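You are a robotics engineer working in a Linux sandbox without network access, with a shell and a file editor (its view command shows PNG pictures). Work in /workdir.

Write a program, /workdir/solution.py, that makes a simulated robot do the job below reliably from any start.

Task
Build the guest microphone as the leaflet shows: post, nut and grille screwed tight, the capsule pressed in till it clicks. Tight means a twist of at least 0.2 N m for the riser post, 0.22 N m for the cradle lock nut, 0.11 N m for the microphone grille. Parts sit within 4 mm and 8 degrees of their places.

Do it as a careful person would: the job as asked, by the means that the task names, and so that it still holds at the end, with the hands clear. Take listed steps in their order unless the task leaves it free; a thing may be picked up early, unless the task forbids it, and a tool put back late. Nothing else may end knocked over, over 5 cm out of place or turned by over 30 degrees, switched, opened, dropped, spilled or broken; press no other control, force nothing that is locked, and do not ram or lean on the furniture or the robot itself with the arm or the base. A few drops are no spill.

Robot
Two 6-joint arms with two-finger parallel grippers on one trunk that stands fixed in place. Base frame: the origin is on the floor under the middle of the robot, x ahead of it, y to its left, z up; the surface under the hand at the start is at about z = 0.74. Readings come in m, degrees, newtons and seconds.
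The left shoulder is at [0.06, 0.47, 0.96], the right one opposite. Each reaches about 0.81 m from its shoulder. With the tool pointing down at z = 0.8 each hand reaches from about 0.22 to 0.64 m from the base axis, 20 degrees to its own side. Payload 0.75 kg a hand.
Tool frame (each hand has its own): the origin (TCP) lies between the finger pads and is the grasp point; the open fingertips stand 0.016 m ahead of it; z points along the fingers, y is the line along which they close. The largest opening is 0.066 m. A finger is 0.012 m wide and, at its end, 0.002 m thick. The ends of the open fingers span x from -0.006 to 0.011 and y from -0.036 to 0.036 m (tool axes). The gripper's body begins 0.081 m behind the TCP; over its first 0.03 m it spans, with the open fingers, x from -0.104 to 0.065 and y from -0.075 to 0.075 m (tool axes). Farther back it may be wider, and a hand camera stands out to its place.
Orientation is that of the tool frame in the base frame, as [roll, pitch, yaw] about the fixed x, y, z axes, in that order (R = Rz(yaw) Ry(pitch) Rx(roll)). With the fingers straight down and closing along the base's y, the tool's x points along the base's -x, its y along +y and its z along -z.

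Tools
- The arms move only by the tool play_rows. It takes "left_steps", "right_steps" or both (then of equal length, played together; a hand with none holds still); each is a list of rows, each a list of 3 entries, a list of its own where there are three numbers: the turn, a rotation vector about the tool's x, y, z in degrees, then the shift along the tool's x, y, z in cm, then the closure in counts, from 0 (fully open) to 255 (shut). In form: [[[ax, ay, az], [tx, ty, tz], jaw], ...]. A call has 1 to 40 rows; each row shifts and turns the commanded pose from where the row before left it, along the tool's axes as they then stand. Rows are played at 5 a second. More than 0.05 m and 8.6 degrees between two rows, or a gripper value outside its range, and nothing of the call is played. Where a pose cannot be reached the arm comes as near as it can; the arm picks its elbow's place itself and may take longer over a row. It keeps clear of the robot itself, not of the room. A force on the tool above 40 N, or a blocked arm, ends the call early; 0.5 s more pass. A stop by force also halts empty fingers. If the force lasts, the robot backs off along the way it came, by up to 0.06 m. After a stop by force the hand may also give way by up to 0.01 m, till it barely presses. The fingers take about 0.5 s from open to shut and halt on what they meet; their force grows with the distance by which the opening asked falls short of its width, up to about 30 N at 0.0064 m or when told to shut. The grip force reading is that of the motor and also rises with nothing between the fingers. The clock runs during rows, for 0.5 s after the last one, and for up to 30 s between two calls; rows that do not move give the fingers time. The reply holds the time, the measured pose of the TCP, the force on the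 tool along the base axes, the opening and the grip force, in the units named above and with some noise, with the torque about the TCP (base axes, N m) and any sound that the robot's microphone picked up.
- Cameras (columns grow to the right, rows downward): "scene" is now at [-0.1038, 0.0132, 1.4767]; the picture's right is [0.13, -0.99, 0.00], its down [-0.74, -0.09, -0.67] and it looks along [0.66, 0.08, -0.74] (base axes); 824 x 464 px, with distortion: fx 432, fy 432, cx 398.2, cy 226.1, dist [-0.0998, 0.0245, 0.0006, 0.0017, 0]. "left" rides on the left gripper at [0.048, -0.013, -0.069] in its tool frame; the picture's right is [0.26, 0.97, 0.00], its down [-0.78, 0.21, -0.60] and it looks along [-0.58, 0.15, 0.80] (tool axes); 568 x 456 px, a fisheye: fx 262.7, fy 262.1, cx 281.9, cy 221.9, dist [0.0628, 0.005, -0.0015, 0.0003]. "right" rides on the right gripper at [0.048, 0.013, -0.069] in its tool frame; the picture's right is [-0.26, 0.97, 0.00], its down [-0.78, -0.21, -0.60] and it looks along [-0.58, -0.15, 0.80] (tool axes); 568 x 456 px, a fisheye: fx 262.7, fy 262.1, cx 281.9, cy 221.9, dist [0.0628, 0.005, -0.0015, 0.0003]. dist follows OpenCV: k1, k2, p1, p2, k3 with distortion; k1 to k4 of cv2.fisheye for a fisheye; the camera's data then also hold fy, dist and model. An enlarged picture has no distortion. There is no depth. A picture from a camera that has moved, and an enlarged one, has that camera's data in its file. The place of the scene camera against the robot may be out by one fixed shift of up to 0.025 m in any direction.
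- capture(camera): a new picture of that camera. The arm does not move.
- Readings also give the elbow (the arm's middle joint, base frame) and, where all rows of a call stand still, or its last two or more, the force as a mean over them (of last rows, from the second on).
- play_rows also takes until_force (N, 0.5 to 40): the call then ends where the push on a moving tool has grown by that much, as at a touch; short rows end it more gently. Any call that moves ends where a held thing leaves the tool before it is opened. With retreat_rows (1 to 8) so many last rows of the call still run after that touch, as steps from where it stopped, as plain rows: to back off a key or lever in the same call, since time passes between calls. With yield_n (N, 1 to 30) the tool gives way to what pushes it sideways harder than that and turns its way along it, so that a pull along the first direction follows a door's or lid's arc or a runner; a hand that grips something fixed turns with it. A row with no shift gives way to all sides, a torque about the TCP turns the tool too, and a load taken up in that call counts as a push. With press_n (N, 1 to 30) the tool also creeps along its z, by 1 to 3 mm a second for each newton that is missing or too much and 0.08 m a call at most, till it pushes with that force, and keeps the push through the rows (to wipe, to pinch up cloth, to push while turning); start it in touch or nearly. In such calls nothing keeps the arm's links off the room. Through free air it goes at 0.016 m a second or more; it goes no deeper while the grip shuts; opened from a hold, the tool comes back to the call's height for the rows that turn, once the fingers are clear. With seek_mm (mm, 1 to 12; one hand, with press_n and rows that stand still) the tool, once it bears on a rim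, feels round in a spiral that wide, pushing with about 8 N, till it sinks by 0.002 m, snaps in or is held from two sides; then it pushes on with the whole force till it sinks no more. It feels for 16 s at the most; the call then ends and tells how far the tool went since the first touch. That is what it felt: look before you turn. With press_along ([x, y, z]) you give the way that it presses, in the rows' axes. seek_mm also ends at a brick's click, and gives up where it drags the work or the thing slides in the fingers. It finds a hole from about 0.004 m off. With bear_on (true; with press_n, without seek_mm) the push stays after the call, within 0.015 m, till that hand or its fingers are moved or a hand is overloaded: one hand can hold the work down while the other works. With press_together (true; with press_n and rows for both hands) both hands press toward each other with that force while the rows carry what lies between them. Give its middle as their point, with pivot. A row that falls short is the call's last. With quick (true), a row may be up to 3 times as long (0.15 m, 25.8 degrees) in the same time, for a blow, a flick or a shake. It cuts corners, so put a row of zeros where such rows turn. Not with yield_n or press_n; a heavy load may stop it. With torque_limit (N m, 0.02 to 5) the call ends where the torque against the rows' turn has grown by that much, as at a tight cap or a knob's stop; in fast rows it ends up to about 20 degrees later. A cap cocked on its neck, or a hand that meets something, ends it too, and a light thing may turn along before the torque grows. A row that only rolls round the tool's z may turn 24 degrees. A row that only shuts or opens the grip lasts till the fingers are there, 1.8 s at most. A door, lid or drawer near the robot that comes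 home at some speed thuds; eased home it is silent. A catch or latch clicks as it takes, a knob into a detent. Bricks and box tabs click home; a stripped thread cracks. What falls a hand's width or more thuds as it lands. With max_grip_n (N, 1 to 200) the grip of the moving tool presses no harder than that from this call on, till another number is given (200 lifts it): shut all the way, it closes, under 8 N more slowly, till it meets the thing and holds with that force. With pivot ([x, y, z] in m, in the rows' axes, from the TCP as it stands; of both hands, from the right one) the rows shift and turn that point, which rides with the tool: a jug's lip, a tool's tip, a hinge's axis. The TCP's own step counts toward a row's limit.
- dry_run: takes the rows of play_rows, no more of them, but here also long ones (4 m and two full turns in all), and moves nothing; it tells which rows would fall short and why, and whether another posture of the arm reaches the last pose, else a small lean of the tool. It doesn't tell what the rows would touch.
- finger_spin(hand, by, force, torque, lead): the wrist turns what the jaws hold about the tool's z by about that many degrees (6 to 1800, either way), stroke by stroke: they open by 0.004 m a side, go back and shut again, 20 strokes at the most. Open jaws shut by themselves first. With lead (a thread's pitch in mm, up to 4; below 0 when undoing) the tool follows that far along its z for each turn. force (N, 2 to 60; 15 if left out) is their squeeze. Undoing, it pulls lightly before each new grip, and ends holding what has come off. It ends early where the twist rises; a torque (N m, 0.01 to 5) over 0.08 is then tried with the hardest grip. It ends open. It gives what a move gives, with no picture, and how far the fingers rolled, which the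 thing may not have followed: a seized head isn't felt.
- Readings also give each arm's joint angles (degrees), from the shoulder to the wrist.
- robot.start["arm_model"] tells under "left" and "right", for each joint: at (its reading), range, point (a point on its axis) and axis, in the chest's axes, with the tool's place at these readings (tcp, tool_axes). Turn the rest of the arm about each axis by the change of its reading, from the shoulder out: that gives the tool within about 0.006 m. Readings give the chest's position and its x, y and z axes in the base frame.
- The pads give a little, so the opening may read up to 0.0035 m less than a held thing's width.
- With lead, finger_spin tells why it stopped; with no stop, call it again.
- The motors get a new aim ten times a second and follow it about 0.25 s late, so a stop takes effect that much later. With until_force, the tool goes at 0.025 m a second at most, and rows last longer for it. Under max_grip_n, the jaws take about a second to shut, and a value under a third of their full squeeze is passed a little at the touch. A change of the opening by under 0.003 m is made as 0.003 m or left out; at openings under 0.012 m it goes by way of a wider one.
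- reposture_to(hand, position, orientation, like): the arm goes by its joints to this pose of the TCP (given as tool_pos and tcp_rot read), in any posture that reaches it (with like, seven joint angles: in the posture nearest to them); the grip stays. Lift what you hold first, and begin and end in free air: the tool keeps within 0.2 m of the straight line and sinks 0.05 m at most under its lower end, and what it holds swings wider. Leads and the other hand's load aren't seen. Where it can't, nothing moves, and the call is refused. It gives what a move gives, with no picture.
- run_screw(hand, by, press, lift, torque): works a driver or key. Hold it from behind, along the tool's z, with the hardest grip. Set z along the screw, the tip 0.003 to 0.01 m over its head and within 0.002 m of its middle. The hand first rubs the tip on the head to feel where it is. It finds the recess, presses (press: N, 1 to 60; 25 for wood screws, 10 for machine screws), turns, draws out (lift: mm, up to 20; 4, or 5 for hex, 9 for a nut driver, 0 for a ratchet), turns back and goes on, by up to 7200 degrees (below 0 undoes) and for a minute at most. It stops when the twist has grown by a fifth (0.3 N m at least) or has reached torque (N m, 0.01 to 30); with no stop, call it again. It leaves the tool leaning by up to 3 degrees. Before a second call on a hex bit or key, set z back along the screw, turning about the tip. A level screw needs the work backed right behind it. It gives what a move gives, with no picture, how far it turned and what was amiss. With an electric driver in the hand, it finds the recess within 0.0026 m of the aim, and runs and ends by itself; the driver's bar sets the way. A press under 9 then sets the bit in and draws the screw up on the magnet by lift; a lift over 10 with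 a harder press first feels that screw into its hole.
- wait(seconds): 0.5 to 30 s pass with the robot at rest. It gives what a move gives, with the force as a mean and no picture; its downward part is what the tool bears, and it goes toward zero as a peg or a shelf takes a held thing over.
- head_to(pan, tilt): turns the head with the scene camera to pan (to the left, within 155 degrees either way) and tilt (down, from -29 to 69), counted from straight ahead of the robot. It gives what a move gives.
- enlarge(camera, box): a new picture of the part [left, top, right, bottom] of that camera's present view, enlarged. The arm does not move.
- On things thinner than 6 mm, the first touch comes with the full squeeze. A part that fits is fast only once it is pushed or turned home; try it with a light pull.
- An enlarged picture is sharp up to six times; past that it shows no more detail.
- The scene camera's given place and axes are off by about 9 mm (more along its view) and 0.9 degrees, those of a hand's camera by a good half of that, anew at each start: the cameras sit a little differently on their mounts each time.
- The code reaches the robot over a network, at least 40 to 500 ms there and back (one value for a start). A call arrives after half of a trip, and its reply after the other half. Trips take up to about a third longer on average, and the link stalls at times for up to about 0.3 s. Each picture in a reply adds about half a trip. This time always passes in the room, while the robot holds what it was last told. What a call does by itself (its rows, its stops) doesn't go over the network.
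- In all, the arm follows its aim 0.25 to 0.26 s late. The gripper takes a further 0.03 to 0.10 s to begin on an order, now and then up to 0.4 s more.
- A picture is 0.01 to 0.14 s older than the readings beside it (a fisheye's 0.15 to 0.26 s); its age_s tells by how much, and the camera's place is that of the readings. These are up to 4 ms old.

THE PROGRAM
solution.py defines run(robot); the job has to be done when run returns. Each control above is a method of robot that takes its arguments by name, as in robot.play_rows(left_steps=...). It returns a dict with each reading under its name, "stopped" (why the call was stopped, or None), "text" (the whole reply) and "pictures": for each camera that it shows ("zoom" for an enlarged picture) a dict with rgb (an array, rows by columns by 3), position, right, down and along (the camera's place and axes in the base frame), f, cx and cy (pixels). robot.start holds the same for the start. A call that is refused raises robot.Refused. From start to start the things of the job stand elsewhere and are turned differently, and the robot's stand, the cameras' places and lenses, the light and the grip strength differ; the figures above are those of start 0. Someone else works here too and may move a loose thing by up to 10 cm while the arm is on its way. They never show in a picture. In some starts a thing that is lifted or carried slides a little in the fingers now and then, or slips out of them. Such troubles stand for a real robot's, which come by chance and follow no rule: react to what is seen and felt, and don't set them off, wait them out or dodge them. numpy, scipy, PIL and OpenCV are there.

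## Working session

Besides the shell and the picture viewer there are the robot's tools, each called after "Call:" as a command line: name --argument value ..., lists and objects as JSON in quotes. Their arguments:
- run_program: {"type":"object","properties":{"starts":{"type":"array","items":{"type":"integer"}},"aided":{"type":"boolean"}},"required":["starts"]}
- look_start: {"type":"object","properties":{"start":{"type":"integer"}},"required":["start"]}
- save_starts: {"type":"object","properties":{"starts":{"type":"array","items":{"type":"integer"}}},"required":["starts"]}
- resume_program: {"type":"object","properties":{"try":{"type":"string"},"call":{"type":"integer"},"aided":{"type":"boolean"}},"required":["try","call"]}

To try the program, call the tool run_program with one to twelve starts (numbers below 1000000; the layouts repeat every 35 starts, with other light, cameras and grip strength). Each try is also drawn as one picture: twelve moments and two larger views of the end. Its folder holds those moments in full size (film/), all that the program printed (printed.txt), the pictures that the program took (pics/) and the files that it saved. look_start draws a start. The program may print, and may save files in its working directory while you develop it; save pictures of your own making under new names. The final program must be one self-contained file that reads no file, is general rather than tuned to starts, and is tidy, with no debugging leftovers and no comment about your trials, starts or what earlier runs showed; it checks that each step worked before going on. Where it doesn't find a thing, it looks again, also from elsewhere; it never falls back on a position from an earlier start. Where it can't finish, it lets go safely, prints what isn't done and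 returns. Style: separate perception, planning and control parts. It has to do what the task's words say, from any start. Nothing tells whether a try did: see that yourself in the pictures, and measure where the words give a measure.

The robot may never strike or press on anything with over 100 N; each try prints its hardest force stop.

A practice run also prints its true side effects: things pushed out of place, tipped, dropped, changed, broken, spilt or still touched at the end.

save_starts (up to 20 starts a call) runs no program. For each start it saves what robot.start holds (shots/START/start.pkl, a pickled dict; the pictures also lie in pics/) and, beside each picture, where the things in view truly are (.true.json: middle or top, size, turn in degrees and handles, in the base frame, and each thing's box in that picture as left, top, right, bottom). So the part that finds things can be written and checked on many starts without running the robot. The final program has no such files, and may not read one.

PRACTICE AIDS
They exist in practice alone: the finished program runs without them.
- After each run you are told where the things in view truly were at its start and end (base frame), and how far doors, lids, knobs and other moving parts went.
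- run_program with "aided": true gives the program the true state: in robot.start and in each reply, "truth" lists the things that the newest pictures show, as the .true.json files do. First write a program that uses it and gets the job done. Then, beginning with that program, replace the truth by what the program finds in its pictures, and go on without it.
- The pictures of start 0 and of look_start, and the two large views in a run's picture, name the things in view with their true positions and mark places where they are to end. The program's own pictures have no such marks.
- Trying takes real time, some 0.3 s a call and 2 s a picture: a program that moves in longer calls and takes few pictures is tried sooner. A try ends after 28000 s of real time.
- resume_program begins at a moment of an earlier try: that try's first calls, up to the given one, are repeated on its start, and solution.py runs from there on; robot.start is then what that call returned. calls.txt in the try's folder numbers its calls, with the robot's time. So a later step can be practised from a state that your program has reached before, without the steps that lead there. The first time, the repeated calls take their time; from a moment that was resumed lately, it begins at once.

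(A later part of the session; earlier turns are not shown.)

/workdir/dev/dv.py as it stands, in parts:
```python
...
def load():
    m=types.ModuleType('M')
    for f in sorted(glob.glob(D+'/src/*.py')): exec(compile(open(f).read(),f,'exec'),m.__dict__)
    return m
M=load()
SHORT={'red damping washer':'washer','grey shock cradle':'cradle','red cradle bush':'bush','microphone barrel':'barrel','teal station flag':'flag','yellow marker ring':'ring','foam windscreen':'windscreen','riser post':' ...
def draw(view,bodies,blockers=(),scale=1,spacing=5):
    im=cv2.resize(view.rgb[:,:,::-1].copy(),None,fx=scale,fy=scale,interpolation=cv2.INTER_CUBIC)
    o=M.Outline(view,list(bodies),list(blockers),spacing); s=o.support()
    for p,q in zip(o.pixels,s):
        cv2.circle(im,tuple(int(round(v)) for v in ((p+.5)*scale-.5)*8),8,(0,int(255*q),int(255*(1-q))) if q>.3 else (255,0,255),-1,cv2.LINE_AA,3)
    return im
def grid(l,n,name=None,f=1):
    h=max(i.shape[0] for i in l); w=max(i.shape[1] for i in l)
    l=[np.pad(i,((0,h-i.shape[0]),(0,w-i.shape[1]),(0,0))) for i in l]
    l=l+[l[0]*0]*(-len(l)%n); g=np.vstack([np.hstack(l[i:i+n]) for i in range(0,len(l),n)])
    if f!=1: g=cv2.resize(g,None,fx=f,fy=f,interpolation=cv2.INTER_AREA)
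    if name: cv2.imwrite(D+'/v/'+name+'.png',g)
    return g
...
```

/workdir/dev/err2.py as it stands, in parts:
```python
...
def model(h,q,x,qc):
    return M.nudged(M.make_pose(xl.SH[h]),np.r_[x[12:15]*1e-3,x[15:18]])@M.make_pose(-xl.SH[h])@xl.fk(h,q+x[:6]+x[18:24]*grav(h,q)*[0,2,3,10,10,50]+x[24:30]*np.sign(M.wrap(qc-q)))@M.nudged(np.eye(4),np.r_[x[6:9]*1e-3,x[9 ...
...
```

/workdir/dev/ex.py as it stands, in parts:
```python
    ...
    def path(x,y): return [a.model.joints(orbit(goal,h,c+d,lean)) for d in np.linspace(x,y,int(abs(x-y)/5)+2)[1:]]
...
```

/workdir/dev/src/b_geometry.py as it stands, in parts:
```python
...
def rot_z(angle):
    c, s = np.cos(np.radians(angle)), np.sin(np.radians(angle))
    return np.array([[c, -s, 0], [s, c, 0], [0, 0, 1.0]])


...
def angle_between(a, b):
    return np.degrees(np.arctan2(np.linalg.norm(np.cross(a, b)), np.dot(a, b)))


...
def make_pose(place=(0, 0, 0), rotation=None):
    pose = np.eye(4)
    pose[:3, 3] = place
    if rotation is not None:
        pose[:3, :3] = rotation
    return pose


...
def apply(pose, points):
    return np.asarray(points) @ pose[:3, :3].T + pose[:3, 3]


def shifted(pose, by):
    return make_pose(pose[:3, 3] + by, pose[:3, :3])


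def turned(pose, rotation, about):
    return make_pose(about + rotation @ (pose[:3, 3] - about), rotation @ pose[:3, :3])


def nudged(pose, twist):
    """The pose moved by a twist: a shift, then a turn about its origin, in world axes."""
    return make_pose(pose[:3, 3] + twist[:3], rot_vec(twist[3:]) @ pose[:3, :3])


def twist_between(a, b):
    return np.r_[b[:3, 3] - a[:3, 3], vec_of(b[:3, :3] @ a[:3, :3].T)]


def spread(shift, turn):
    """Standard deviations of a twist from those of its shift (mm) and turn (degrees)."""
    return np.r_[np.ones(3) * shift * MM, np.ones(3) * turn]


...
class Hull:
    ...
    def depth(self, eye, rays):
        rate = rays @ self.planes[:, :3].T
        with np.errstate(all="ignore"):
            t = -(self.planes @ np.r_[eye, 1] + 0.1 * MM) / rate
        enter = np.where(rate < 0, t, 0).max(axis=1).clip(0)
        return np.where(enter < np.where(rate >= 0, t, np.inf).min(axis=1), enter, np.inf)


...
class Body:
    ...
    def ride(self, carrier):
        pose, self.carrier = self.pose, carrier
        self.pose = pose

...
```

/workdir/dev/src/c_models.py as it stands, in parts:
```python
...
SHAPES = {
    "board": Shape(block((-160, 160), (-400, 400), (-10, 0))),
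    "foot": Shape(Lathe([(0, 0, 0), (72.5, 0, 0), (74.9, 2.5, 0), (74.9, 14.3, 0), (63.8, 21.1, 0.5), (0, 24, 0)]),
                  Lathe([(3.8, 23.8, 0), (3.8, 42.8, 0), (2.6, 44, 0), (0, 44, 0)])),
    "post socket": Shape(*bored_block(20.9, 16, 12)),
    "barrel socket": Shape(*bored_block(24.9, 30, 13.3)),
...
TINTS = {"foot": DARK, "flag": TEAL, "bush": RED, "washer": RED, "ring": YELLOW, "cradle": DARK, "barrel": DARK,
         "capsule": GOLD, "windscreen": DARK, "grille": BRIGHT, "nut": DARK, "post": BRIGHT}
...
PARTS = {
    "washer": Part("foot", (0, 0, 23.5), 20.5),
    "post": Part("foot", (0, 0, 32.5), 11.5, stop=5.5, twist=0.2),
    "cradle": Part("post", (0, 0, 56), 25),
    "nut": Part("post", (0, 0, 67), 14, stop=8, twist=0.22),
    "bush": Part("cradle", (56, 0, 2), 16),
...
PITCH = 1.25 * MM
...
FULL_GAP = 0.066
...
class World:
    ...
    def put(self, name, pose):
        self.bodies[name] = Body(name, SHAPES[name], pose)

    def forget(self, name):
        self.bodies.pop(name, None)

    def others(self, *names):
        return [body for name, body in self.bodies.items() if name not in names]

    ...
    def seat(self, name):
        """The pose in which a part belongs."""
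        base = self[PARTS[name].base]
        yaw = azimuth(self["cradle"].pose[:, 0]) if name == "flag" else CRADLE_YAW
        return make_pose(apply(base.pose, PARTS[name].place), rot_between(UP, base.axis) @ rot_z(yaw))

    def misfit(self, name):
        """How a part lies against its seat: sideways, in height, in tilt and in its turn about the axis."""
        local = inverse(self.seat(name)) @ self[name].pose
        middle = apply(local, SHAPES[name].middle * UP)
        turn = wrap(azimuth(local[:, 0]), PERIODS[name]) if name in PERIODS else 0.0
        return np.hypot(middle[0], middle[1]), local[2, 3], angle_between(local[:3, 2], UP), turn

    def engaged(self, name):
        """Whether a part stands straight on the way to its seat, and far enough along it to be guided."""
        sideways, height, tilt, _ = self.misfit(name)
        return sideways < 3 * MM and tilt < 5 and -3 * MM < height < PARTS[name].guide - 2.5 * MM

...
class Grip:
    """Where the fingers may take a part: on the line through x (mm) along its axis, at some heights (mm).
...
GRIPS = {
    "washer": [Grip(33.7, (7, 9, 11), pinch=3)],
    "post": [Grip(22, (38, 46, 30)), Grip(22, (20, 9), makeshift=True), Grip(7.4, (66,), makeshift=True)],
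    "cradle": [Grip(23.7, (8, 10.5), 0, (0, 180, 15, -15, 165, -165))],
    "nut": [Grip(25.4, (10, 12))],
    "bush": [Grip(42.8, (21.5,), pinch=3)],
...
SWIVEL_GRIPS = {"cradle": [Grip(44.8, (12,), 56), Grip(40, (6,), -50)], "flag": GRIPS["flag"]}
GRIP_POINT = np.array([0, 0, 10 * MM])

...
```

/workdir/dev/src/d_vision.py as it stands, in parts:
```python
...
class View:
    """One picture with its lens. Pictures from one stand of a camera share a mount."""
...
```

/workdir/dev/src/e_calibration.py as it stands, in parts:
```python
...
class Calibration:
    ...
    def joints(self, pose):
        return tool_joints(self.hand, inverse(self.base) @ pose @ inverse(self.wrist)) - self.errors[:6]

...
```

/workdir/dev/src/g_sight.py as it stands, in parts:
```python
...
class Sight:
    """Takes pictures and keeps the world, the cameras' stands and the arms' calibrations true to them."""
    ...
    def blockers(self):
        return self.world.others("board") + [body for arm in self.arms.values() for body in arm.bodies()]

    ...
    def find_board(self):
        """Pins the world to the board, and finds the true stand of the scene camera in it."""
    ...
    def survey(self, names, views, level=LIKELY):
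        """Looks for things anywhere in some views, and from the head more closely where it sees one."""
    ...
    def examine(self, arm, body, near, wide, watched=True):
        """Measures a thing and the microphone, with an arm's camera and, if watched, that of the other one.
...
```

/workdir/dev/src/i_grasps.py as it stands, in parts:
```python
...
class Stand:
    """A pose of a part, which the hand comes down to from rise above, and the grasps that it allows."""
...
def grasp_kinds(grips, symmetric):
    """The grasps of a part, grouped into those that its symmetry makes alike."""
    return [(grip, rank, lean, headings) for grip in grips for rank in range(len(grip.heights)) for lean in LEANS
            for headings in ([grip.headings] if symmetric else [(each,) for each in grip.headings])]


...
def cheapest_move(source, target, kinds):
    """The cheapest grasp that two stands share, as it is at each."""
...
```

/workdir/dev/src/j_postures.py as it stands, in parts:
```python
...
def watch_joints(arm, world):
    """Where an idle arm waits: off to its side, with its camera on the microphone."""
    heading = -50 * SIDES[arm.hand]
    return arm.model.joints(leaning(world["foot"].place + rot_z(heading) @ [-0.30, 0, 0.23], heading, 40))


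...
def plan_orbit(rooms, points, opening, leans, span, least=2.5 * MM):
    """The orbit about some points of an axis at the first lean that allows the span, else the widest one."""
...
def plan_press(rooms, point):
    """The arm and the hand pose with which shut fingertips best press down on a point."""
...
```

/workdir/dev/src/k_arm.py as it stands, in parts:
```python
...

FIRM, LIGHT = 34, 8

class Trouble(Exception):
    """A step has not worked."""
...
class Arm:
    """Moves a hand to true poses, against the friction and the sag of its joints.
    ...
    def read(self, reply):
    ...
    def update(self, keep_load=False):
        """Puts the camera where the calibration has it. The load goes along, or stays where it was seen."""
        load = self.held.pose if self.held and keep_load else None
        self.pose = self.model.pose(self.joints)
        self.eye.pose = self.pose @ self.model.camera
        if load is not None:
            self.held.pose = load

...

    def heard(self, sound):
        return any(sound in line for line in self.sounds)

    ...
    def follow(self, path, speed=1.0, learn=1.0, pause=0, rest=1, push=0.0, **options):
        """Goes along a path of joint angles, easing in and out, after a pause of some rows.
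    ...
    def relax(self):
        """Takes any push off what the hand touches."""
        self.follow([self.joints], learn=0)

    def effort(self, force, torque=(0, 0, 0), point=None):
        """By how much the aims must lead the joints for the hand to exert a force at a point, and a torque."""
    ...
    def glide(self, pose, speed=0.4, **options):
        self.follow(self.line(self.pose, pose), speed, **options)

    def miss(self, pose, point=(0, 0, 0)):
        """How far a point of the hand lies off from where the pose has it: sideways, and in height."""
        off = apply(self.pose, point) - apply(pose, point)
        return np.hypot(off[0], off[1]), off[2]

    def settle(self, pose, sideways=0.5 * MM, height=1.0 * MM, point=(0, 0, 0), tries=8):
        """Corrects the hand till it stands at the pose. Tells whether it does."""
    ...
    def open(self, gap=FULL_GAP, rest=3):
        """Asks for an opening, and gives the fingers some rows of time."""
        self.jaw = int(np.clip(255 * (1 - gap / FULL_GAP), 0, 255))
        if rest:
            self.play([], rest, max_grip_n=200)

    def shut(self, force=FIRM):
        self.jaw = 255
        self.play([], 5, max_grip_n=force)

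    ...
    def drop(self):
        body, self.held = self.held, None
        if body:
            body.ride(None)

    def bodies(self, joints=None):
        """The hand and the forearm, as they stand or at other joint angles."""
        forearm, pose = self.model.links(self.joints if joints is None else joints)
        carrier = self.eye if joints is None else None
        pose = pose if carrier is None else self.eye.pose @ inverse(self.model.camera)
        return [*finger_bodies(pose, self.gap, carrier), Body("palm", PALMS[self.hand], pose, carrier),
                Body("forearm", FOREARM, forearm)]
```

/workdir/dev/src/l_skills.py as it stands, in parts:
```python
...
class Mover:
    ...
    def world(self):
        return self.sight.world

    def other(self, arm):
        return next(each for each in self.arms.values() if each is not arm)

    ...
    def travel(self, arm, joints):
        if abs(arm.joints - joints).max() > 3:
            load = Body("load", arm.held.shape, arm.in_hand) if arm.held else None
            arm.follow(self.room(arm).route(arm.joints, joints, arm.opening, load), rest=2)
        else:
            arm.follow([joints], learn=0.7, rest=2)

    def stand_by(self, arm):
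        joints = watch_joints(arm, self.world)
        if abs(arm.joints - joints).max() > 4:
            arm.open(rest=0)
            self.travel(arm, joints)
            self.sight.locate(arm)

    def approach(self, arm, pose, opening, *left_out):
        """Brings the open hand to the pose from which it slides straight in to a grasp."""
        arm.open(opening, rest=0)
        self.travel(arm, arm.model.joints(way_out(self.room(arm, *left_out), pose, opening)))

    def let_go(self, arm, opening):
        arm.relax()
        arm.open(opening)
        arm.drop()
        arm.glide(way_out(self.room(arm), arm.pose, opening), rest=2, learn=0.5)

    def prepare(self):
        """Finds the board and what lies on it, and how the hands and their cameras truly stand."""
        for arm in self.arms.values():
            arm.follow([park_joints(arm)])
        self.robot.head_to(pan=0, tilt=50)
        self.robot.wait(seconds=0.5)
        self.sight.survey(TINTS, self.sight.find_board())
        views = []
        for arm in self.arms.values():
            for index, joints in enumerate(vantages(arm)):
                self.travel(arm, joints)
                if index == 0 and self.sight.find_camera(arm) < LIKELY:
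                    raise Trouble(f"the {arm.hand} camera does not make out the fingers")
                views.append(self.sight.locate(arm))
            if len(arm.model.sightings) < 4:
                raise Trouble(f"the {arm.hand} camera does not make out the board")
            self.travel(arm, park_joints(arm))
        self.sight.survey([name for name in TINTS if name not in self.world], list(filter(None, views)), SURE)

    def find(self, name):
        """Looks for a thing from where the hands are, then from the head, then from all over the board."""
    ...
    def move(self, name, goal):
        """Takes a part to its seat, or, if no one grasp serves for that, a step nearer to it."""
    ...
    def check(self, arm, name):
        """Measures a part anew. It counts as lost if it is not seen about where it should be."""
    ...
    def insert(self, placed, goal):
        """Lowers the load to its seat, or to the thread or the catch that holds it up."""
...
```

```bash
cd /workdir/dev; export OPENBLAS_NUM_THREADS=1
python - <<'E'
f='src/l_skills.py'; s=open(f).read()
s=s.replace('''        self.sight.survey(TINTS, self.sight.find_board())
''','''        views = self.sight.find_board()
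        for level in (SURE, LIKELY):
            self.sight.survey(self.missing(), views, level)
''')
s=s.replace('''self.sight.survey([name for name in TINTS if name not in self.world], list(filter(None, views)), SURE)''','''self.sight.survey(self.missing(), list(filter(None, views)), SURE)''')
s=s.replace('''    def other(self, arm):''','''    def missing(self):
        return [name for name in TINTS if name not in self.world]

    def other(self, arm):''')
open(f,'w').write(s)
f='src/c_models.py'; s=open(f).read()
s=s.replace('''GRIP_POINT = np.array''','''# The grips by which a threaded part is tightened: on its flats, where it has any.
TIGHT_GRIPS = {"post": Grip(20.3, (7.5,)), "nut": Grip(23.5, (10,)), "grille": Grip(41, (22,))}
GRIP_POINT = np.array''')
open(f,'w').write(s)
E
cat > src/m_fitter.py <<'E'


# =============================================================================
# Control: screwing, swivelling and pressing
# =============================================================================

class Fitter(Mover):
    """Works on parts that already stand on the microphone."""

    def on_axis(self, name, height):
        return apply(self.world.seat(name), height * UP)

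    def height(self, name):
        return self.world.misfit(name)[1]

    def measure(self, arm, name):
        """Measures a part that stands on its thread."""
        if self.sight.examine(arm, self.world[name], spread([0.5, 0.5, 1.5], [1, 1, 0.01]), spread([1, 1, 3], 2)) < 0.4:
            self.check(arm, name)
        if not self.world.engaged(name):
            raise Trouble(f"the {name} does not stand straight on its thread")

    def take_orbit(self, name, grip, leans, span):
        """Brings a hand round a threaded part, at the start of the orbit on which it best turns it."""
        points = [self.on_axis(name, grip.heights[0] + above) for above in (self.height(name), 0)]
        opening = grip.width + 10 * MM
        orbit = plan_orbit(self.rooms(name).values(), points, opening, leans, span)
        arm, pose = orbit.arm, orbit.pose(points[0], orbit.first)
        self.stand_by(self.other(arm))
        self.approach(arm, pose, opening)
        self.measure(arm, name)
        pose = orbit.pose(self.on_axis(name, grip.heights[0] + self.height(name)), orbit.first)
        arm.glide(shifted(pose, 2 * MM * UP), learn=0.7)
        return orbit

    def run_down(self, name, rest):
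        """Turns a part down its thread with long, light strokes, till it stands rest above its seat."""
        grip = GRIPS[name][0]
        if self.height(name) < rest + 0.3 * MM:
            return
        orbit = self.take_orbit(name, grip, (35, 40, 30, 45, 50, 55, 60), 100)
        arm, opening, idle = orbit.arm, grip.width + 10 * MM, 0
        gain = PITCH * orbit.span / 360
        while self.height(name) > rest + 0.5 * gain:
            before = self.height(name)
            strokes = int(np.clip((before - rest) / gain, 1, 5))
            for stroke in range(strokes):
                point = self.on_axis(name, grip.heights[0] + before - stroke * gain)
                arm.settle(orbit.pose(point, orbit.first), 1.2 * MM, 1.5 * MM, GRIP_POINT, 3)
                arm.shut(LIGHT)
                arm.follow(orbit.arc(point, orbit.first, orbit.last), 0.8, learn=0, push=arm.effort(-2 * UP))
                arm.open(opening)
                arm.follow(orbit.arc(point, orbit.last, orbit.first), learn=0.7, rest=2)
            self.measure(arm, name)
            idle = idle + strokes if before - self.height(name) < 0.3 * strokes * gain else 0
            if idle > 9 or idle > 1 and self.height(name) < rest + MM:
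                break
        self.let_go(arm, opening)
        if self.height(name) > rest + MM:
            raise Trouble(f"the {name} does not go down its thread")

    def tighten(self, name):
        """Turns a part on in small steps with a firm grip, till the jaws ride up off its flats."""
        grip = TIGHT_GRIPS[name]
        leans = (65, 60, 55, 50, 45, 40) if name == "post" else (35, 40, 30, 45, 50, 55, 60)
        orbit = self.take_orbit(name, grip, leans, 50 if name == "post" else 70)
        for _ in range(14):
            point = self.on_axis(name, grip.heights[0])
            if self.tug(orbit, point, grip):
                self.let_go(orbit.arm, grip.width + 10 * MM)
                return
            orbit.arm.follow(orbit.arc(point, orbit.last, orbit.first), learn=0.7, rest=2)
            self.measure(orbit.arm, name)
        raise Trouble(f"the {name} does not come tight")

    def tug(self, orbit, point, grip):
        """One stroke in small steps. Tells whether the part has stood up to the twist that the flats pass on."""
        arm, least, twist = orbit.arm, None, 0.0
        headings = np.linspace(orbit.first, orbit.last, int(orbit.span / 6) + 1)
        for start, end in zip(headings, headings[1:]):
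            if least is None:
                arm.settle(orbit.pose(point, start), 0.8 * MM, 1.2 * MM, GRIP_POINT, 3)
                arm.shut(TIGHT)
                least, twist = arm.gap, 0.0
            arm.follow(orbit.arc(point, start, end), 0.5, learn=0, push=arm.effort(-5 * UP), rest=1)
            least, twist = min(least, arm.gap), max(twist, arm.twist(point))
            on_flats = least < grip.width + 0.1 * MM
            if on_flats and arm.gap > least + 0.6 * MM and twist > 0.25:
                return True
            if arm.gap > grip.width + 0.5 * MM:
                arm.open(grip.width + 10 * MM)
                least = None
        arm.open(grip.width + 10 * MM)
        return False

    def swivel(self, name, lead=0.0, within=2.0):
        """Turns a part about its axis till it faces the way it should, or lead short of that."""
        body = self.world[name]
        for _ in range(4):
            turn = lead - self.world.misfit(name)[3]
            if abs(turn) < within:
                return
            rooms = self.rooms(name)
            target = Stand(rooms, name, turned(body.pose, rot_z(np.clip(turn, -15, 15)), body.place), 0.02, final=True)
            grasps = cheapest_move(Stand(self.rooms(), name, body.pose, 0.02), target,
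                                   grasp_kinds(SWIVEL_GRIPS[name], False))
            if grasps is None:
                raise Trouble(f"no grasp to turn the {name} by is free")
            arm, grip = grasps[0].arm, grasps[0].grip
            self.stand_by(self.other(arm))
            self.approach(arm, body.pose @ grasps[0].pose, grasps[0].opening)
            self.check(arm, name)
            self.close_in(arm, body.pose @ grasps[0].pose)
            arm.shut(LIGHT)
            before, turn = arm.pose, np.clip(lead - self.world.misfit(name)[3], -15, 15)
            arm.glide(turned(before, rot_z(turn), body.place), 0.2, learn=0, rest=2)
            self.let_go(arm, grasps[0].opening)
            body.pose = turned(body.pose, rot_z(turn), body.place)
            self.check(arm, name)
        if abs(lead - self.world.misfit(name)[3]) > 5:
            raise Trouble(f"the {name} does not turn to its place")

    def close_in(self, arm, pose):
        """Slides the open hand in to a pose."""
        arm.glide(nudged(pose, 0.2 * twist_between(pose, arm.pose)), learn=0.7)
        arm.settle(pose, 0.8 * MM, 1.2 * MM, GRIP_POINT, 5)

    def press(self, name, spot, most, done):
        """Presses straight down on a spot of a part with shut fingertips, ever harder, till done or most (N)."""
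        body = self.world[name]
        arm, pose = plan_press(self.rooms(name).values(), apply(body.pose, spot))
        self.stand_by(self.other(arm))
        arm.open(0.0, rest=0)
        self.travel(arm, arm.model.joints(shifted(pose, HOVER * UP)))
        self.check(arm, name)
        pose = shifted(pose, apply(body.pose, spot) - apply(pose, FINGERTIP))
        arm.glide(shifted(pose, 0.01 * UP), learn=0.7)
        arm.settle(shifted(pose, 3 * MM * UP), 0.8 * MM, 1.2 * MM, FINGERTIP, 5)
        arm.sounds.clear()
        correction = np.zeros(3)
        for force in np.arange(2, most + 1, 2.5):
            tip = apply(arm.pose, FINGERTIP)
            aim = shifted(pose, correction + min(arm.miss(pose, FINGERTIP)[1], 0) * UP)
            arm.glide(aim, learn=0, push=arm.effort(-force * UP, point=tip), rest=2)
            if done(arm, -arm.miss(pose, FINGERTIP)[1]):
                break
            correction += 0.4 * (apply(pose, FINGERTIP) - apply(arm.pose, FINGERTIP)) * [1, 1, 0]
        arm.relax()
        arm.glide(shifted(pose, HOVER * UP), learn=0.5, rest=2)
        arm.open()
        self.check(arm, name)
        return arm
E
cat > src/n_job.py <<'E'


# =============================================================================
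# The job
# =============================================================================

class Job(Fitter):
    """Builds the parts in one after the other, and checks each before it goes on."""

    def build(self, name):
        for _ in range(10):
            try:
                for needed in ("foot", name):
                    if needed not in self.world:
                        self.find(needed)
                if self.world.engaged(name):
                    return self.finish(name)
                self.move(name, lambda: self.world.seat(name))
            except Trouble as trouble:
                print(f"Trying again: {trouble}.")
                self.recover(name)
        raise Trouble(f"the {name} could not be built in")

    def finish(self, name):
        if name in TIGHT_GRIPS:
            self.run_down(name, 0.8 * MM)
            if name == "nut":
                self.swivel("cradle", 2.5)
            self.tighten(name)
        self.world.built.append(name)
        self.world[name].ride(self.world[PARTS[name].base])

    def recover(self, name):
        for arm in self.arms.values():
            if arm.held:
                arm.drop()
                self.world.forget(name)
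            if abs(arm.joints - watch_joints(arm, self.world)).max() > 4:
                self.let_go(arm, min(arm.gap + 0.012, FULL_GAP))


def run(robot):
    job = Job(robot)
    job.prepare()
    for name in PARTS:
        job.build(name)
E
python - <<'E'
f='/workdir/dev/src/k_arm.py'; s=open(f).read()
s=s.replace("FIRM, LIGHT = 34, 8","FIRM, TIGHT, LIGHT = 34, 28, 9")
s=s.replace('''    def heard(self, sound):''','''    def twist(self, point):
        """The clockwise torque that the hand exerts about the vertical through a point."""
        whole = (self.moment + np.cross(self.pose[:3, 3] - point, self.force))[2]
        return (whole + self.moment @ self.pose[:3, 2] / min(self.pose[2, 2], -0.5)) / 2

    def heard(self, sound):''')
open(f,'w').write(s)
E
cat > hx.py <<'E'
"""dev harness: logging proxy, checkpoints, overlays"""
import sys,os,glob,pickle,time,io,numpy as np,cv2,traceback,functools
os.environ['OPENBLAS_NUM_THREADS']='1'
import dv
from dv import M,SHORT,draw,grid
sys.modules['M']=M
globals().update({k:v for k,v in M.__dict__.items() if not k.startswith('__')})
np.set_printoptions(precision=2,suppress=True,linewidth=220)
F=None; DEPTH=[0]; G={}; K=[0]
def p(*a):
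    global F
    if F is None: F=open('dbg.txt','w')
    print(' '*DEPTH[0]+' '.join(str(x) for x in a),file=F,flush=True)
def extra(r): return [l for l in r['text'].split('\n') if l and not l.startswith(('time_s','left_','right_','chest','head pan','left joints','right joints','truth'))]
class Proxy:
    def __init__(s,robot): s.robot=robot; s.start=robot.start; s.Refused=robot.Refused; s.n=0; s.last=robot.start; s.truth={}; s.note(robot.start); G['R']=s
    def note(s,r):
        for t in r.get('truth') or []:
            if t['name'] in SHORT: s.truth[SHORT[t['name']]]=t
        if 'time_s' in r: s.last=r
    def __getattr__(s,n):
        def f(**k):
            r=getattr(s.robot,n)(**k); s.n+=1; s.note(r); s.r=r
            if n not in('capture','enlarge','head_to') and extra(r): p('#',s.n,n,extra(r))
            return r
        return f
def tables(): return {'shape':M.SHAPES}
class Pk(pickle.Pickler):
    def persistent_id(s,o):
        if isinstance(o,Proxy): return ('robot',)
        if isinstance(o,M.Shape):
            for n,v in M.SHAPES.items():
                if v is o: return ('shape',n)
def checkpoint(job,label):
    R=G['R']; r=R.wait(seconds=0.5)
    for v in [job.sight.overview,*job.sight.wholes.values()]: v.edge_maps={}
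    with open(f'ck_{R.n}_{r["time_s"]:.1f}.pkl','wb') as f: Pk(f).dump((R.n,r['left_tool_pos'],r['right_tool_pos'],job))
    p('== checkpoint',label,'call',R.n,'t',r['time_s'])
def restore(R):
    t=R.start['time_s']
    if t<1: return None
    class U(pickle.Unpickler):
        def persistent_load(s,i): return R if i[0]=='robot' else M.SHAPES[i[1]]
    c=[]
    for f in glob.glob('/workdir/runs/*/ck_*.pkl'):
        if int(f.split('/')[3][:3])>31 and abs(float(f[:-4].split('_')[-1])-t)<30:
            n,l,r,state=U(open(f,'rb')).load(); d=np.linalg.norm(np.r_[l,r]-np.r_[R.start['left_tool_pos'],R.start['right_tool_pos']])
            c.append((d*1e4+abs(float(f[:-4].split('_')[-1])-t)/10,f,n,state))
    if not c: return None
    d,f,R.n,state=min(c,key=lambda c:c[0]); p('restored',f,round(d,1)); G['job']=state; return state
def shot(name,views,bodies,blockers=(),scale=1):
    K[0]+=1; cv2.imwrite(f'o{K[0]:03d}_{name}.jpg',grid([draw(v,bodies,blockers,scale) for v in views],3),[1,85]); return f'o{K[0]:03d}'
def mm(v): return np.round(np.asarray(v)*1e3,1)
def tw(a,b): return np.round(M.twist_between(a,b)*[1e3,1e3,1e3,1,1,1],1)
def terr(n):
    """estimate minus truth"""
    R,W=G['R'],G['job'].world
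    if n not in R.truth or n not in W or 'board' not in R.truth: return ''
    t=R.truth[n]; off=(W['board'].place-np.array(R.truth['board']['centre']))*[1,1,0]; b=W[n]
    return f"err {np.round((b.middle-off-t['centre'])*1e3).astype(int)} tilt {angle_between(b.axis,UP):.0f}/{t['tilt']} yaw {t['yaw']:.0f}"
def tru(*names):
    T=G['R'].truth
    return ' '.join(f"{n}:{np.round((np.array(T[n]['centre'])-(np.array(T['foot']['centre'])*[1,1,0]+[0,0,.75])*(n!='foot'))*1e3).astype(int)}y{T[n]['yaw']:.0f}t{T[n]['tilt']}" for n in names if n in T)
def mis(n):
    W=G['job'].world
    if n not in PARTS or PARTS[n].base not in W or n not in W: return ''
    m=W.misfit(n); return f'misfit s{m[0]*1e3:.1f} h{m[1]*1e3:.1f} t{m[2]:.1f} y{m[3]:.1f}' if m[0]<.03 else ''
def brief(x):
    if isinstance(x,M.Arm): return x.hand
    if isinstance(x,M.Body): return x.name
    if isinstance(x,M.Grasp): return f'<{x.arm.hand} {x.stand.name} final={x.stand.final} lean {angle_between((x.stand.pose@x.pose)[:3,2],-UP):.0f} cam {(x.stand.pose@x.pose)[2,0]:.1f} h{mm(apply(x.pose,GRIP_POINT))[2]} c{x.cost:.1f} {x.arm.model.joints(x.stand.pose@x.pose).round().astype(int)}>'
    if isinstance(x,M.Orbit): return f'<orbit {x.arm.hand} lean {x.lean} {x.first:.0f}..{x.last:.0f}>'
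    if isinstance(x,(str,bool,np.bool_,int)) or x is None: return str(x)
    if isinstance(x,float): return f'{x:.4g}'
    if isinstance(x,tuple): return ' '.join(map(brief,x))
    return ''
def trace(cls,name,after=None,before=True):
    get=lambda: getattr(cls,name); f=get()
    @functools.wraps(f)
    def g(*a,**k):
        t=time.process_time()
        if before: p(name,*filter(None,map(brief,a[(cls is not M and not isinstance(a[0],M.Arm)):])),f'[{G["R"].n} t{G["R"].last["time_s"]:.0f}]')
        DEPTH[0]+=1
        try: r=f(*a,**k)
        except M.Trouble as e: 
            if not getattr(e,'seen',0): p('!!',type(e).__name__,e); e.seen=1
            raise
        finally: DEPTH[0]-=1
        if after:
            s=after(r,*a,**k)
            if s: p((' -> ' if before else name+' ')+s+(f' cpu{time.process_time()-t:.0f}' if time.process_time()-t>3 else ''))
        return r
    setattr(cls,name,g)
VIEWS=[]
def install(level=1):
    fit0=M.fit
    def fit1(views,*a,**k): VIEWS[:]=views; return fit0(views,*a,**k)
    M.fit=fit1
    up0=M.Arm.update
    def up1(s,keep_load=False):
        if keep_load and 'pending' not in G:
            S=G['job'].sight; G['pending']=[draw(v,S.world.others('board')+[b for a in S.arms.values() for b in a.bodies()[:2]],S.blockers(),1) for v in VIEWS]
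        if keep_load: G.setdefault('eye',[]).append(f'{s.hand[0]}{np.abs(tw(s.eye.pose,s.model.pose(s.joints)@s.model.camera)).reshape(2,3).max(1)}')
        return up0(s,keep_load)
    M.Arm.update=up1
    def ex(r,S,arm,body,*a,**k):
        K[0]+=1; cv2.imwrite(f'o{K[0]:03d}_{body.name}.jpg',grid(G.pop('pending'),2),[1,85]); eye=G.pop('eye')
        return f'o{K[0]:03d} {body.name} {r:.2f} {terr(body.name)} {mis(body.name)}'+(f' eye {eye}' if level>1 else '')
    trace(M.Sight,'examine',ex,False)
    trace(M.Sight,'seek',lambda r,S,views,body,*a: body.name,False)
    trace(M.Sight,'survey',lambda r,S,names,*a: ' '.join(n+(' missing' if n not in S.world else '' if level<2 else ' '+terr(n)) for n in names) or None,False)
    trace(M,'plan_move',lambda r,*a: brief(r),False)
    trace(M,'plan_orbit',lambda r,*a: brief(r),False)
    for n in ('find','move','recover','run_down','tighten','swivel','press','set_down','insert','build'): trace(M.Job,n)
    trace(M.Job,'grasp',lambda r,J,g: f'{r} gap {g.arm.gap*1e3:.1f} sq {g.arm.squeeze}',False)
    trace(M.Arm,'lower',lambda r,a,pose,hs,pt: f'{mm(hs)} reached {r*1e3:.1f} side {a.miss(pose,pt)[0]*1e3:.1f} F{a.force} {tru(a.held.name) if a.held else ""}',False)
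    if level>1:
        trace(M.Arm,'settle',lambda r,a,pose,*x,**k: f'{r} {tw(pose,a.pose)}' if not r or level>2 else None,False)
    tug0=M.Job.tug
    def tug(J,orbit,point,grip):
        a=orbit.arm; f0=a.follow; log=[]
        def f(*x,**k):
            f0(*x,**k)
            if 'push' in k: log.append(f'{a.gap*1e3:.1f}/{a.twist(point):.2f}')
        a.follow=f
        try: r=tug0(J,orbit,point,grip)
        finally: del a.follow; p('tug',*log,f'h{(apply(a.pose,GRIP_POINT)-point)[2]*1e3:.1f}',tru('foot','post','cradle','nut') if 'barrel' not in J.world.built else tru('foot','cradle','barrel','flag','grille'))
        return r
    M.Job.tug=tug
def begin(robot,level=1):
    R=Proxy(robot); install(level); job=restore(R)
    if job is None: job=G['job']=M.Job(R); return job,True
    return job,False
E
cat > ../solution.py <<'E'
import sys; sys.path.insert(0,'/workdir/dev')
from hx import *
def run(robot):
    job,fresh=begin(robot,2); R=G['R']
    try:
        if robot.start['time_s']>1:
            # from the old checkpoint: nut on, cradle at -100
            names=['washer','post','cradle','nut']; m0=job.missing
            M.Job.missing=lambda s:[n for n in TINTS if n not in s.world and n not in names]
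            s0=M.Sight.survey
            def sv(S,ns,*a):
                if 'foot' not in S.world:
                    W=S.world; off=(W['board'].place-np.array(R.truth['board']['centre']))*[1,1,0]
                    W.put('foot',make_pose(np.r_[R.truth['foot']['centre'][:2],.75]+off))
                    for n in names:
                        W.put(n,W.seat(n)@make_pose((0,0,0),rot_z(-10*(n=='cradle')))); W[n].ride(W[PARTS[n].base]); W.built.append(n)
                s0(S,[n for n in ns if n!='foot'],*a)
            M.Sight.survey=sv
            job.prepare(); checkpoint(job,'prepared')
            for n in ('bush','barrel'):
                job.build(n); checkpoint(job,n)
        else:
            job.prepare(); checkpoint(job,'prepared')
            for n in ('washer','post','cradle','nut'):
                job.build(n); checkpoint(job,n)
    except Exception: p(traceback.format_exc())
E
sed -i 's/for _ in range(10):/for _ in range(4):/' src/n_job.py
python -c "import hx"
```

```text
(no output)
```

Call:
resume_program --try "028_start1" --call 534 --aided true

```text
start 1: the program crashed; ended at 1050 s after 0 calls; force stops 0; side effects: none; picture: runs/032_start1/film.png
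truly, at the start (base frame, m): red damping washer middle [0.437, 0.155, 0.754], turned -72.0 degrees; grey shock cradle middle [0.385, 0.301, 0.759], turned -90.0 degrees; red cradle bush middle [0.575, 0.292, 0.762], turned -12.0 degrees; microphone barrel middle [0.505, -0.136, 0.809], turned -90.0 degrees; teal station flag middle [0.351, -0.199, 0.766], turned 57.0 degrees; yellow marker ring middle [0.358, -0.409, 0.755], turned -116.0 degrees; foam windscreen middle [0.644, 0.12, 0.772], turned -108.0 degrees; riser post middle [0.573, 0.202, 0.761], turned -12.0 degrees; cradle lock nut middle [0.453, 0.212, 0.756], turned -151.0 degrees; microphone capsule middle [0.396, -0.055, 0.762], turned -3.0 degrees; microphone grille middle [0.481, -0.363, 0.774], turned -2.0 degrees; beige parts board middle [0.465, -0.015, 0.76], turned -90.0 degrees; cast microphone foot middle [0.505, -0.015, 0.772], turned -90.0 degrees
truly, at the end (base frame, m): red damping washer middle [0.504, -0.015, 0.778], turned -10.0 degrees; grey shock cradle middle [0.503, -0.019, 0.848], turned -100.0 degrees; red cradle bush middle [0.575, 0.292, 0.762], turned -12.0 degrees; microphone barrel middle [0.505, -0.136, 0.809], turned -90.0 degrees; teal station flag middle [0.351, -0.199, 0.766], turned 57.0 degrees; yellow marker ring middle [0.358, -0.409, 0.755], turned -116.0 degrees; foam windscreen middle [0.644, 0.12, 0.772], turned -108.0 degrees; riser post middle [0.504, -0.014, 0.823], turned 53.0 degrees; cradle lock nut middle [0.504, -0.014, 0.856], turned 118.0 degrees; microphone capsule middle [0.396, -0.055, 0.762], turned -3.0 degrees; microphone grille middle [0.481, -0.363, 0.774], turned -2.0 degrees; cast microphone foot middle [0.504, -0.014, 0.772], turned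 -91.0 degrees; beige parts board middle [0.465, -0.015, 0.76], turned -90.0 degrees; microphone leaflet middle [0.847, 0.317, 0.873], turned -92.0 degrees
Traceback (most recent call last):
  File "solution.py", line 4, in run
    job,fresh=begin(robot,2); R=G['R']
              ~~~~~^^^^^^^^^
  File "/workdir/dev/hx.py", line 132, in begin
    if job is None: job=G['job']=M.Job(R); return job,True
                                 ~~~~~^^^
  File "/workdir/dev/src/l_skills.py", line 13, in __init__
    self.sight = Sight(robot, self.arms)
                 ~~~~~^^^^^^^^^^^^^^^^^^
  File "/workdir/dev/src/g_sight.py", line 16, in __init__
    self.wholes = {hand: View(robot.start["pictures"][hand], arm.eye) for hand, arm in arms.items()}
                              ~~~~~~~~~~~~~~~~~~~~~~~^^^^^^
KeyError: 'left'
```

```bash
cd /workdir/runs; cut -c1-260 $(ls -d 0* | tail -1)/dbg.txt
```

```text
cut: 032_start1/dbg.txt: No such file or directory
```

```bash
cd /workdir/dev; python - <<'E'
f='src/g_sight.py'; s=open(f).read()
s=s.replace('''        self.wholes = {hand: View(robot.start["pictures"][hand], arm.eye) for hand, arm in arms.items()}
''','''        self.wholes = {}
''')
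open(f,'w').write(s)
E
cat > log <<'E'
#!/bin/bash
# log [suffix] : print dbg of the last run
cd /workdir/runs; n=$(ls -d [0-9]* | tail -1 | cut -c1-3); for d in ${n}_start${1:-*}; do echo "=== $d"; cut -c1-${W:-240} $d/dbg.txt; done
E
chmod +x log
```

```text
(no output)
```

Call:
resume_program --try "028_start1" --call 534 --aided true

```text
start 1: the program ran to its end; ended at 1085 s after 30 calls; force stops 0; side effects: none; picture: runs/033_start1/film.png
truly, at the start (base frame, m): red damping washer middle [0.437, 0.155, 0.754], turned -72.0 degrees; grey shock cradle middle [0.385, 0.301, 0.759], turned -90.0 degrees; red cradle bush middle [0.575, 0.292, 0.762], turned -12.0 degrees; microphone barrel middle [0.505, -0.136, 0.809], turned -90.0 degrees; teal station flag middle [0.351, -0.199, 0.766], turned 57.0 degrees; yellow marker ring middle [0.358, -0.409, 0.755], turned -116.0 degrees; foam windscreen middle [0.644, 0.12, 0.772], turned -108.0 degrees; riser post middle [0.573, 0.202, 0.761], turned -12.0 degrees; cradle lock nut middle [0.453, 0.212, 0.756], turned -151.0 degrees; microphone capsule middle [0.396, -0.055, 0.762], turned -3.0 degrees; microphone grille middle [0.481, -0.363, 0.774], turned -2.0 degrees; beige parts board middle [0.465, -0.015, 0.76], turned -90.0 degrees; cast microphone foot middle [0.505, -0.015, 0.772], turned -90.0 degrees
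truly, at the end (base frame, m): red damping washer middle [0.504, -0.015, 0.778], turned -10.0 degrees; grey shock cradle middle [0.503, -0.019, 0.848], turned -100.0 degrees; red cradle bush middle [0.575, 0.292, 0.762], turned -12.0 degrees; microphone barrel middle [0.505, -0.136, 0.809], turned -90.0 degrees; teal station flag middle [0.351, -0.199, 0.766], turned 57.0 degrees; yellow marker ring middle [0.358, -0.409, 0.755], turned -116.0 degrees; foam windscreen middle [0.644, 0.12, 0.772], turned -108.0 degrees; riser post middle [0.504, -0.014, 0.823], turned 53.0 degrees; cradle lock nut middle [0.504, -0.014, 0.856], turned 118.0 degrees; microphone capsule middle [0.396, -0.055, 0.762], turned -3.0 degrees; microphone grille middle [0.481, -0.363, 0.774], turned -2.0 degrees; microphone leaflet middle [0.847, 0.317, 0.873], turned -92.0 degrees
```

```bash
W=400 /workdir/dev/log
```

```text
=== 033_start1
survey flag err [0 0 0] tilt 0/0 yaw 57 bush err [0 0 1] tilt 0/0 yaw -12 ring err [0 0 1] tilt 1/0 yaw -116 barrel err [0 0 0] tilt 0/0 yaw -90 capsule err [ 0  0 -1] tilt 90/90 yaw -3 windscreen err [ 2  0 -1] tilt 10/14 yaw -108 grille err [0 0 0] tilt 0/0 yaw -2 cpu5
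Traceback (most recent call last):
  File "solution.py", line 19, in run
    job.prepare(); checkpoint(job,'prepared')
    ~~~~~~~~~~~^^
  File "/workdir/dev/src/l_skills.py", line 76, in prepare
    raise Trouble(f"the {arm.hand} camera does not make out the board")
M.Trouble: the left camera does not make out the board
```

```bash
cd /workdir/dev; python - <<'E'
s=open('hx.py').read()
s=s.replace("    trace(M.Sight,'seek'","""    q0=M.quality
    def q1(*a): G['q']=q0(*a); return G['q']
    M.quality=q1
    def loc(r,S,arm):
        if r is None or level>2: return f"{arm.hand} {G['q']:.2f} "+shot('loc',VIEWS,S.world.others()+arm.bodies()[:2],S.blockers())
        return f"{arm.hand} {G['q']:.2f} {tw(r.mount.pose,arm.eye.pose)}" if level>1 else None
    trace(M.Sight,'locate',loc,False)
    trace(M.Sight,'find_camera',lambda r,S,a:f'{r:.2f} {mm(a.model.camera[:3,3])}',False)
    trace(M.Sight,'seek'""")
open('hx.py','w').write(s)
E
```

```text
(no output)
```

Call:
resume_program --try "028_start1" --call 534 --aided true

```text
start 1: the program ran to its end; ended at 1085 s after 30 calls; force stops 0; side effects: none; picture: runs/034_start1/film.png
truly, at the start (base frame, m): red damping washer middle [0.437, 0.155, 0.754], turned -72.0 degrees; grey shock cradle middle [0.385, 0.301, 0.759], turned -90.0 degrees; red cradle bush middle [0.575, 0.292, 0.762], turned -12.0 degrees; microphone barrel middle [0.505, -0.136, 0.809], turned -90.0 degrees; teal station flag middle [0.351, -0.199, 0.766], turned 57.0 degrees; yellow marker ring middle [0.358, -0.409, 0.755], turned -116.0 degrees; foam windscreen middle [0.644, 0.12, 0.772], turned -108.0 degrees; riser post middle [0.573, 0.202, 0.761], turned -12.0 degrees; cradle lock nut middle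 [0.453, 0.212, 0.756], turned -151.0 degrees; microphone capsule middle [0.396, -0.055, 0.762], turned -3.0 degrees; microphone grille middle [0.481, -0.363, 0.774], turned -2.0 degrees; beige parts board middle [0.465, -0.015, 0.76], turned -90.0 degrees; cast microphone foot middle [0.505, -0.015, 0.772], turned -90.0 degrees
truly, at the end (base frame, m): red damping washer middle [0.504, -0.015, 0.778], turned -10.0 degrees; grey shock cradle middle [0.503, -0.019, 0.848], turned -100.0 degrees; red cradle bush middle [0.575, 0.292, 0.762], turned -12.0 degrees; microphone barrel middle [0.505, -0.136, 0.809], turned -90.0 degrees; teal station flag middle [0.351, -0.199, 0.766], turned 57.0 degrees; yellow marker ring middle [0.358, -0.409, 0.755], turned -116.0 degrees; foam windscreen middle [0.644, 0.12, 0.772], turned -108.0 degrees; riser post middle [0.504, -0.014, 0.823], turned 53.0 degrees; cradle lock nut middle [0.504, -0.014, 0.856], turned 118.0 degrees; microphone capsule middle [0.396, -0.055, 0.762], turned -3.0 degrees; microphone grille middle [0.481, -0.363, 0.774], turned -2.0 degrees; microphone leaflet middle [0.847, 0.317, 0.873], turned -92.0 degrees
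```

```bash
W=400 /workdir/dev/log; cd /workdir/runs/034_start1; python -c "
import sys; sys.path.insert(0,'/workdir/dev')
from dv import *
grid([cv2.imread(f) for f in sorted(glob.glob('o0*.jpg'))[:6]],3,'a')"
```

```text
=== 034_start1
survey flag err [0 0 0] tilt 0/0 yaw 57 bush err [0 0 1] tilt 0/0 yaw -12 ring err [0 0 1] tilt 1/0 yaw -116 barrel err [0 0 0] tilt 0/0 yaw -90 capsule err [ 0  0 -1] tilt 90/90 yaw -3 windscreen err [ 2  0 -1] tilt 10/14 yaw -108 grille err [0 0 0] tilt 0/0 yaw -2 cpu5
find_camera 0.89 [ 47.9 -13.1 -69.2]
locate left 0.00 o001
locate left 0.00 o002
locate left 0.00 o003
locate left 0.00 o004
locate left 0.00 o005
locate left 0.00 o006
locate left 0.00 o007
Traceback (most recent call last):
  File "solution.py", line 19, in run
    job.prepare(); checkpoint(job,'prepared')
    ~~~~~~~~~~~^^
  File "/workdir/dev/src/l_skills.py", line 76, in prepare
    raise Trouble(f"the {arm.hand} camera does not make out the board")
M.Trouble: the left camera does not make out the board
```

View /workdir/dev/v/a.png

```text
read_image /workdir/dev/v/a.png failed: ret.returncode=1, ret.stderr=b'convert: the picture is 5112x912 pixels; each side may be at most 4096\n'
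```

```bash
cd /workdir/dev; python - <<'E'
f='src/b_geometry.py'; s=open(f).read()
s=s.replace('''        enter = np.where(rate < 0, t, 0).max(axis=1).clip(0)
        return np.where(enter < np.where(rate >= 0, t, np.inf).min(axis=1), enter, np.inf)''','''        enter, leave = np.where(rate < 0, t, 0).max(axis=1), np.where(rate >= 0, t, np.inf).min(axis=1)
        return np.where((enter > 0) & (enter < leave), enter, np.inf)''')
open(f,'w').write(s)
s=open('hx.py').read()
s=s.replace("for v in views],3),[1,85])","for v in views],len(views)),[1,85])")
open('hx.py','w').write(s)
E
cat > see <<'E'
#!/bin/bash
# see run-dir-prefix cols o001 o002 ... : stack overlays
cd /workdir/runs/$1*; shift; python - "$@" <<'P'
import sys,glob,cv2,numpy as np
a=sys.argv[1:]; n=int(a[0]); l=[cv2.imread(glob.glob(('o%03d'%int(x) if x.isdigit() else x)+'*')[0]) for x in a[1:]]
for i,x in zip(l,a[1:]): cv2.putText(i,x,(5,22),0,.7,(255,255,0),2)
h=max(i.shape[0] for i in l); w=max(i.shape[1] for i in l)
l=[np.pad(i,((0,h-i.shape[0]),(0,w-i.shape[1]),(0,0))) for i in l]; l+=[l[0]*0]*(-len(l)%n)
g=np.vstack([np.hstack(l[i:i+n]) for i in range(0,len(l),n)]); f=min(1,1800/g.shape[1])
cv2.imwrite('/workdir/dev/v/a.png',cv2.resize(g,None,fx=f,fy=f,interpolation=cv2.INTER_AREA))
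P
E
chmod +x see
```

```text
(no output)
```

Call:
resume_program --try "028_start1" --call 534 --aided true

```text
start 1: the program ran to its end; ended at 1455 s after 293 calls; force stops 0; side effects: none; picture: runs/035_start1/film.png
truly, at the start (base frame, m): red damping washer middle [0.437, 0.155, 0.754], turned -72.0 degrees; grey shock cradle middle [0.385, 0.301, 0.759], turned -90.0 degrees; red cradle bush middle [0.575, 0.292, 0.762], turned -12.0 degrees; microphone barrel middle [0.505, -0.136, 0.809], turned -90.0 degrees; teal station flag middle [0.351, -0.199, 0.766], turned 57.0 degrees; yellow marker ring middle [0.358, -0.409, 0.755], turned -116.0 degrees; foam windscreen middle [0.644, 0.12, 0.772], turned -108.0 degrees; riser post middle [0.573, 0.202, 0.761], turned -12.0 degrees; cradle lock nut middle [0.453, 0.212, 0.756], turned -151.0 degrees; microphone capsule middle [0.396, -0.055, 0.762], turned -3.0 degrees; microphone grille middle [0.481, -0.363, 0.774], turned -2.0 degrees; beige parts board middle [0.465, -0.015, 0.76], turned -90.0 degrees; cast microphone foot middle [0.505, -0.015, 0.772], turned -90.0 degrees
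truly, at the end (base frame, m): red damping washer middle [0.504, -0.015, 0.778], turned -10.0 degrees; grey shock cradle middle [0.503, -0.019, 0.848], turned -99.0 degrees; red cradle bush middle [0.495, -0.071, 0.853], turned -37.0 degrees; microphone barrel middle [0.494, -0.071, 0.87], turned -65.0 degrees; teal station flag middle [0.351, -0.199, 0.766], turned 57.0 degrees; yellow marker ring middle [0.358, -0.409, 0.755], turned -116.0 degrees; foam windscreen middle [0.644, 0.12, 0.772], turned -108.0 degrees; riser post middle [0.504, -0.014, 0.823], turned 54.0 degrees; cradle lock nut middle [0.504, -0.014, 0.856], turned 119.0 degrees; microphone capsule middle [0.396, -0.055, 0.762], turned -3.0 degrees; microphone grille middle [0.481, -0.363, 0.774], turned -2.0 degrees; cast microphone foot middle [0.504, -0.014, 0.772], turned -91.0 degrees; beige parts board middle [0.465, -0.015, 0.76], turned -90.0 degrees
Trying again: the barrel is not where it was thought to be.
```

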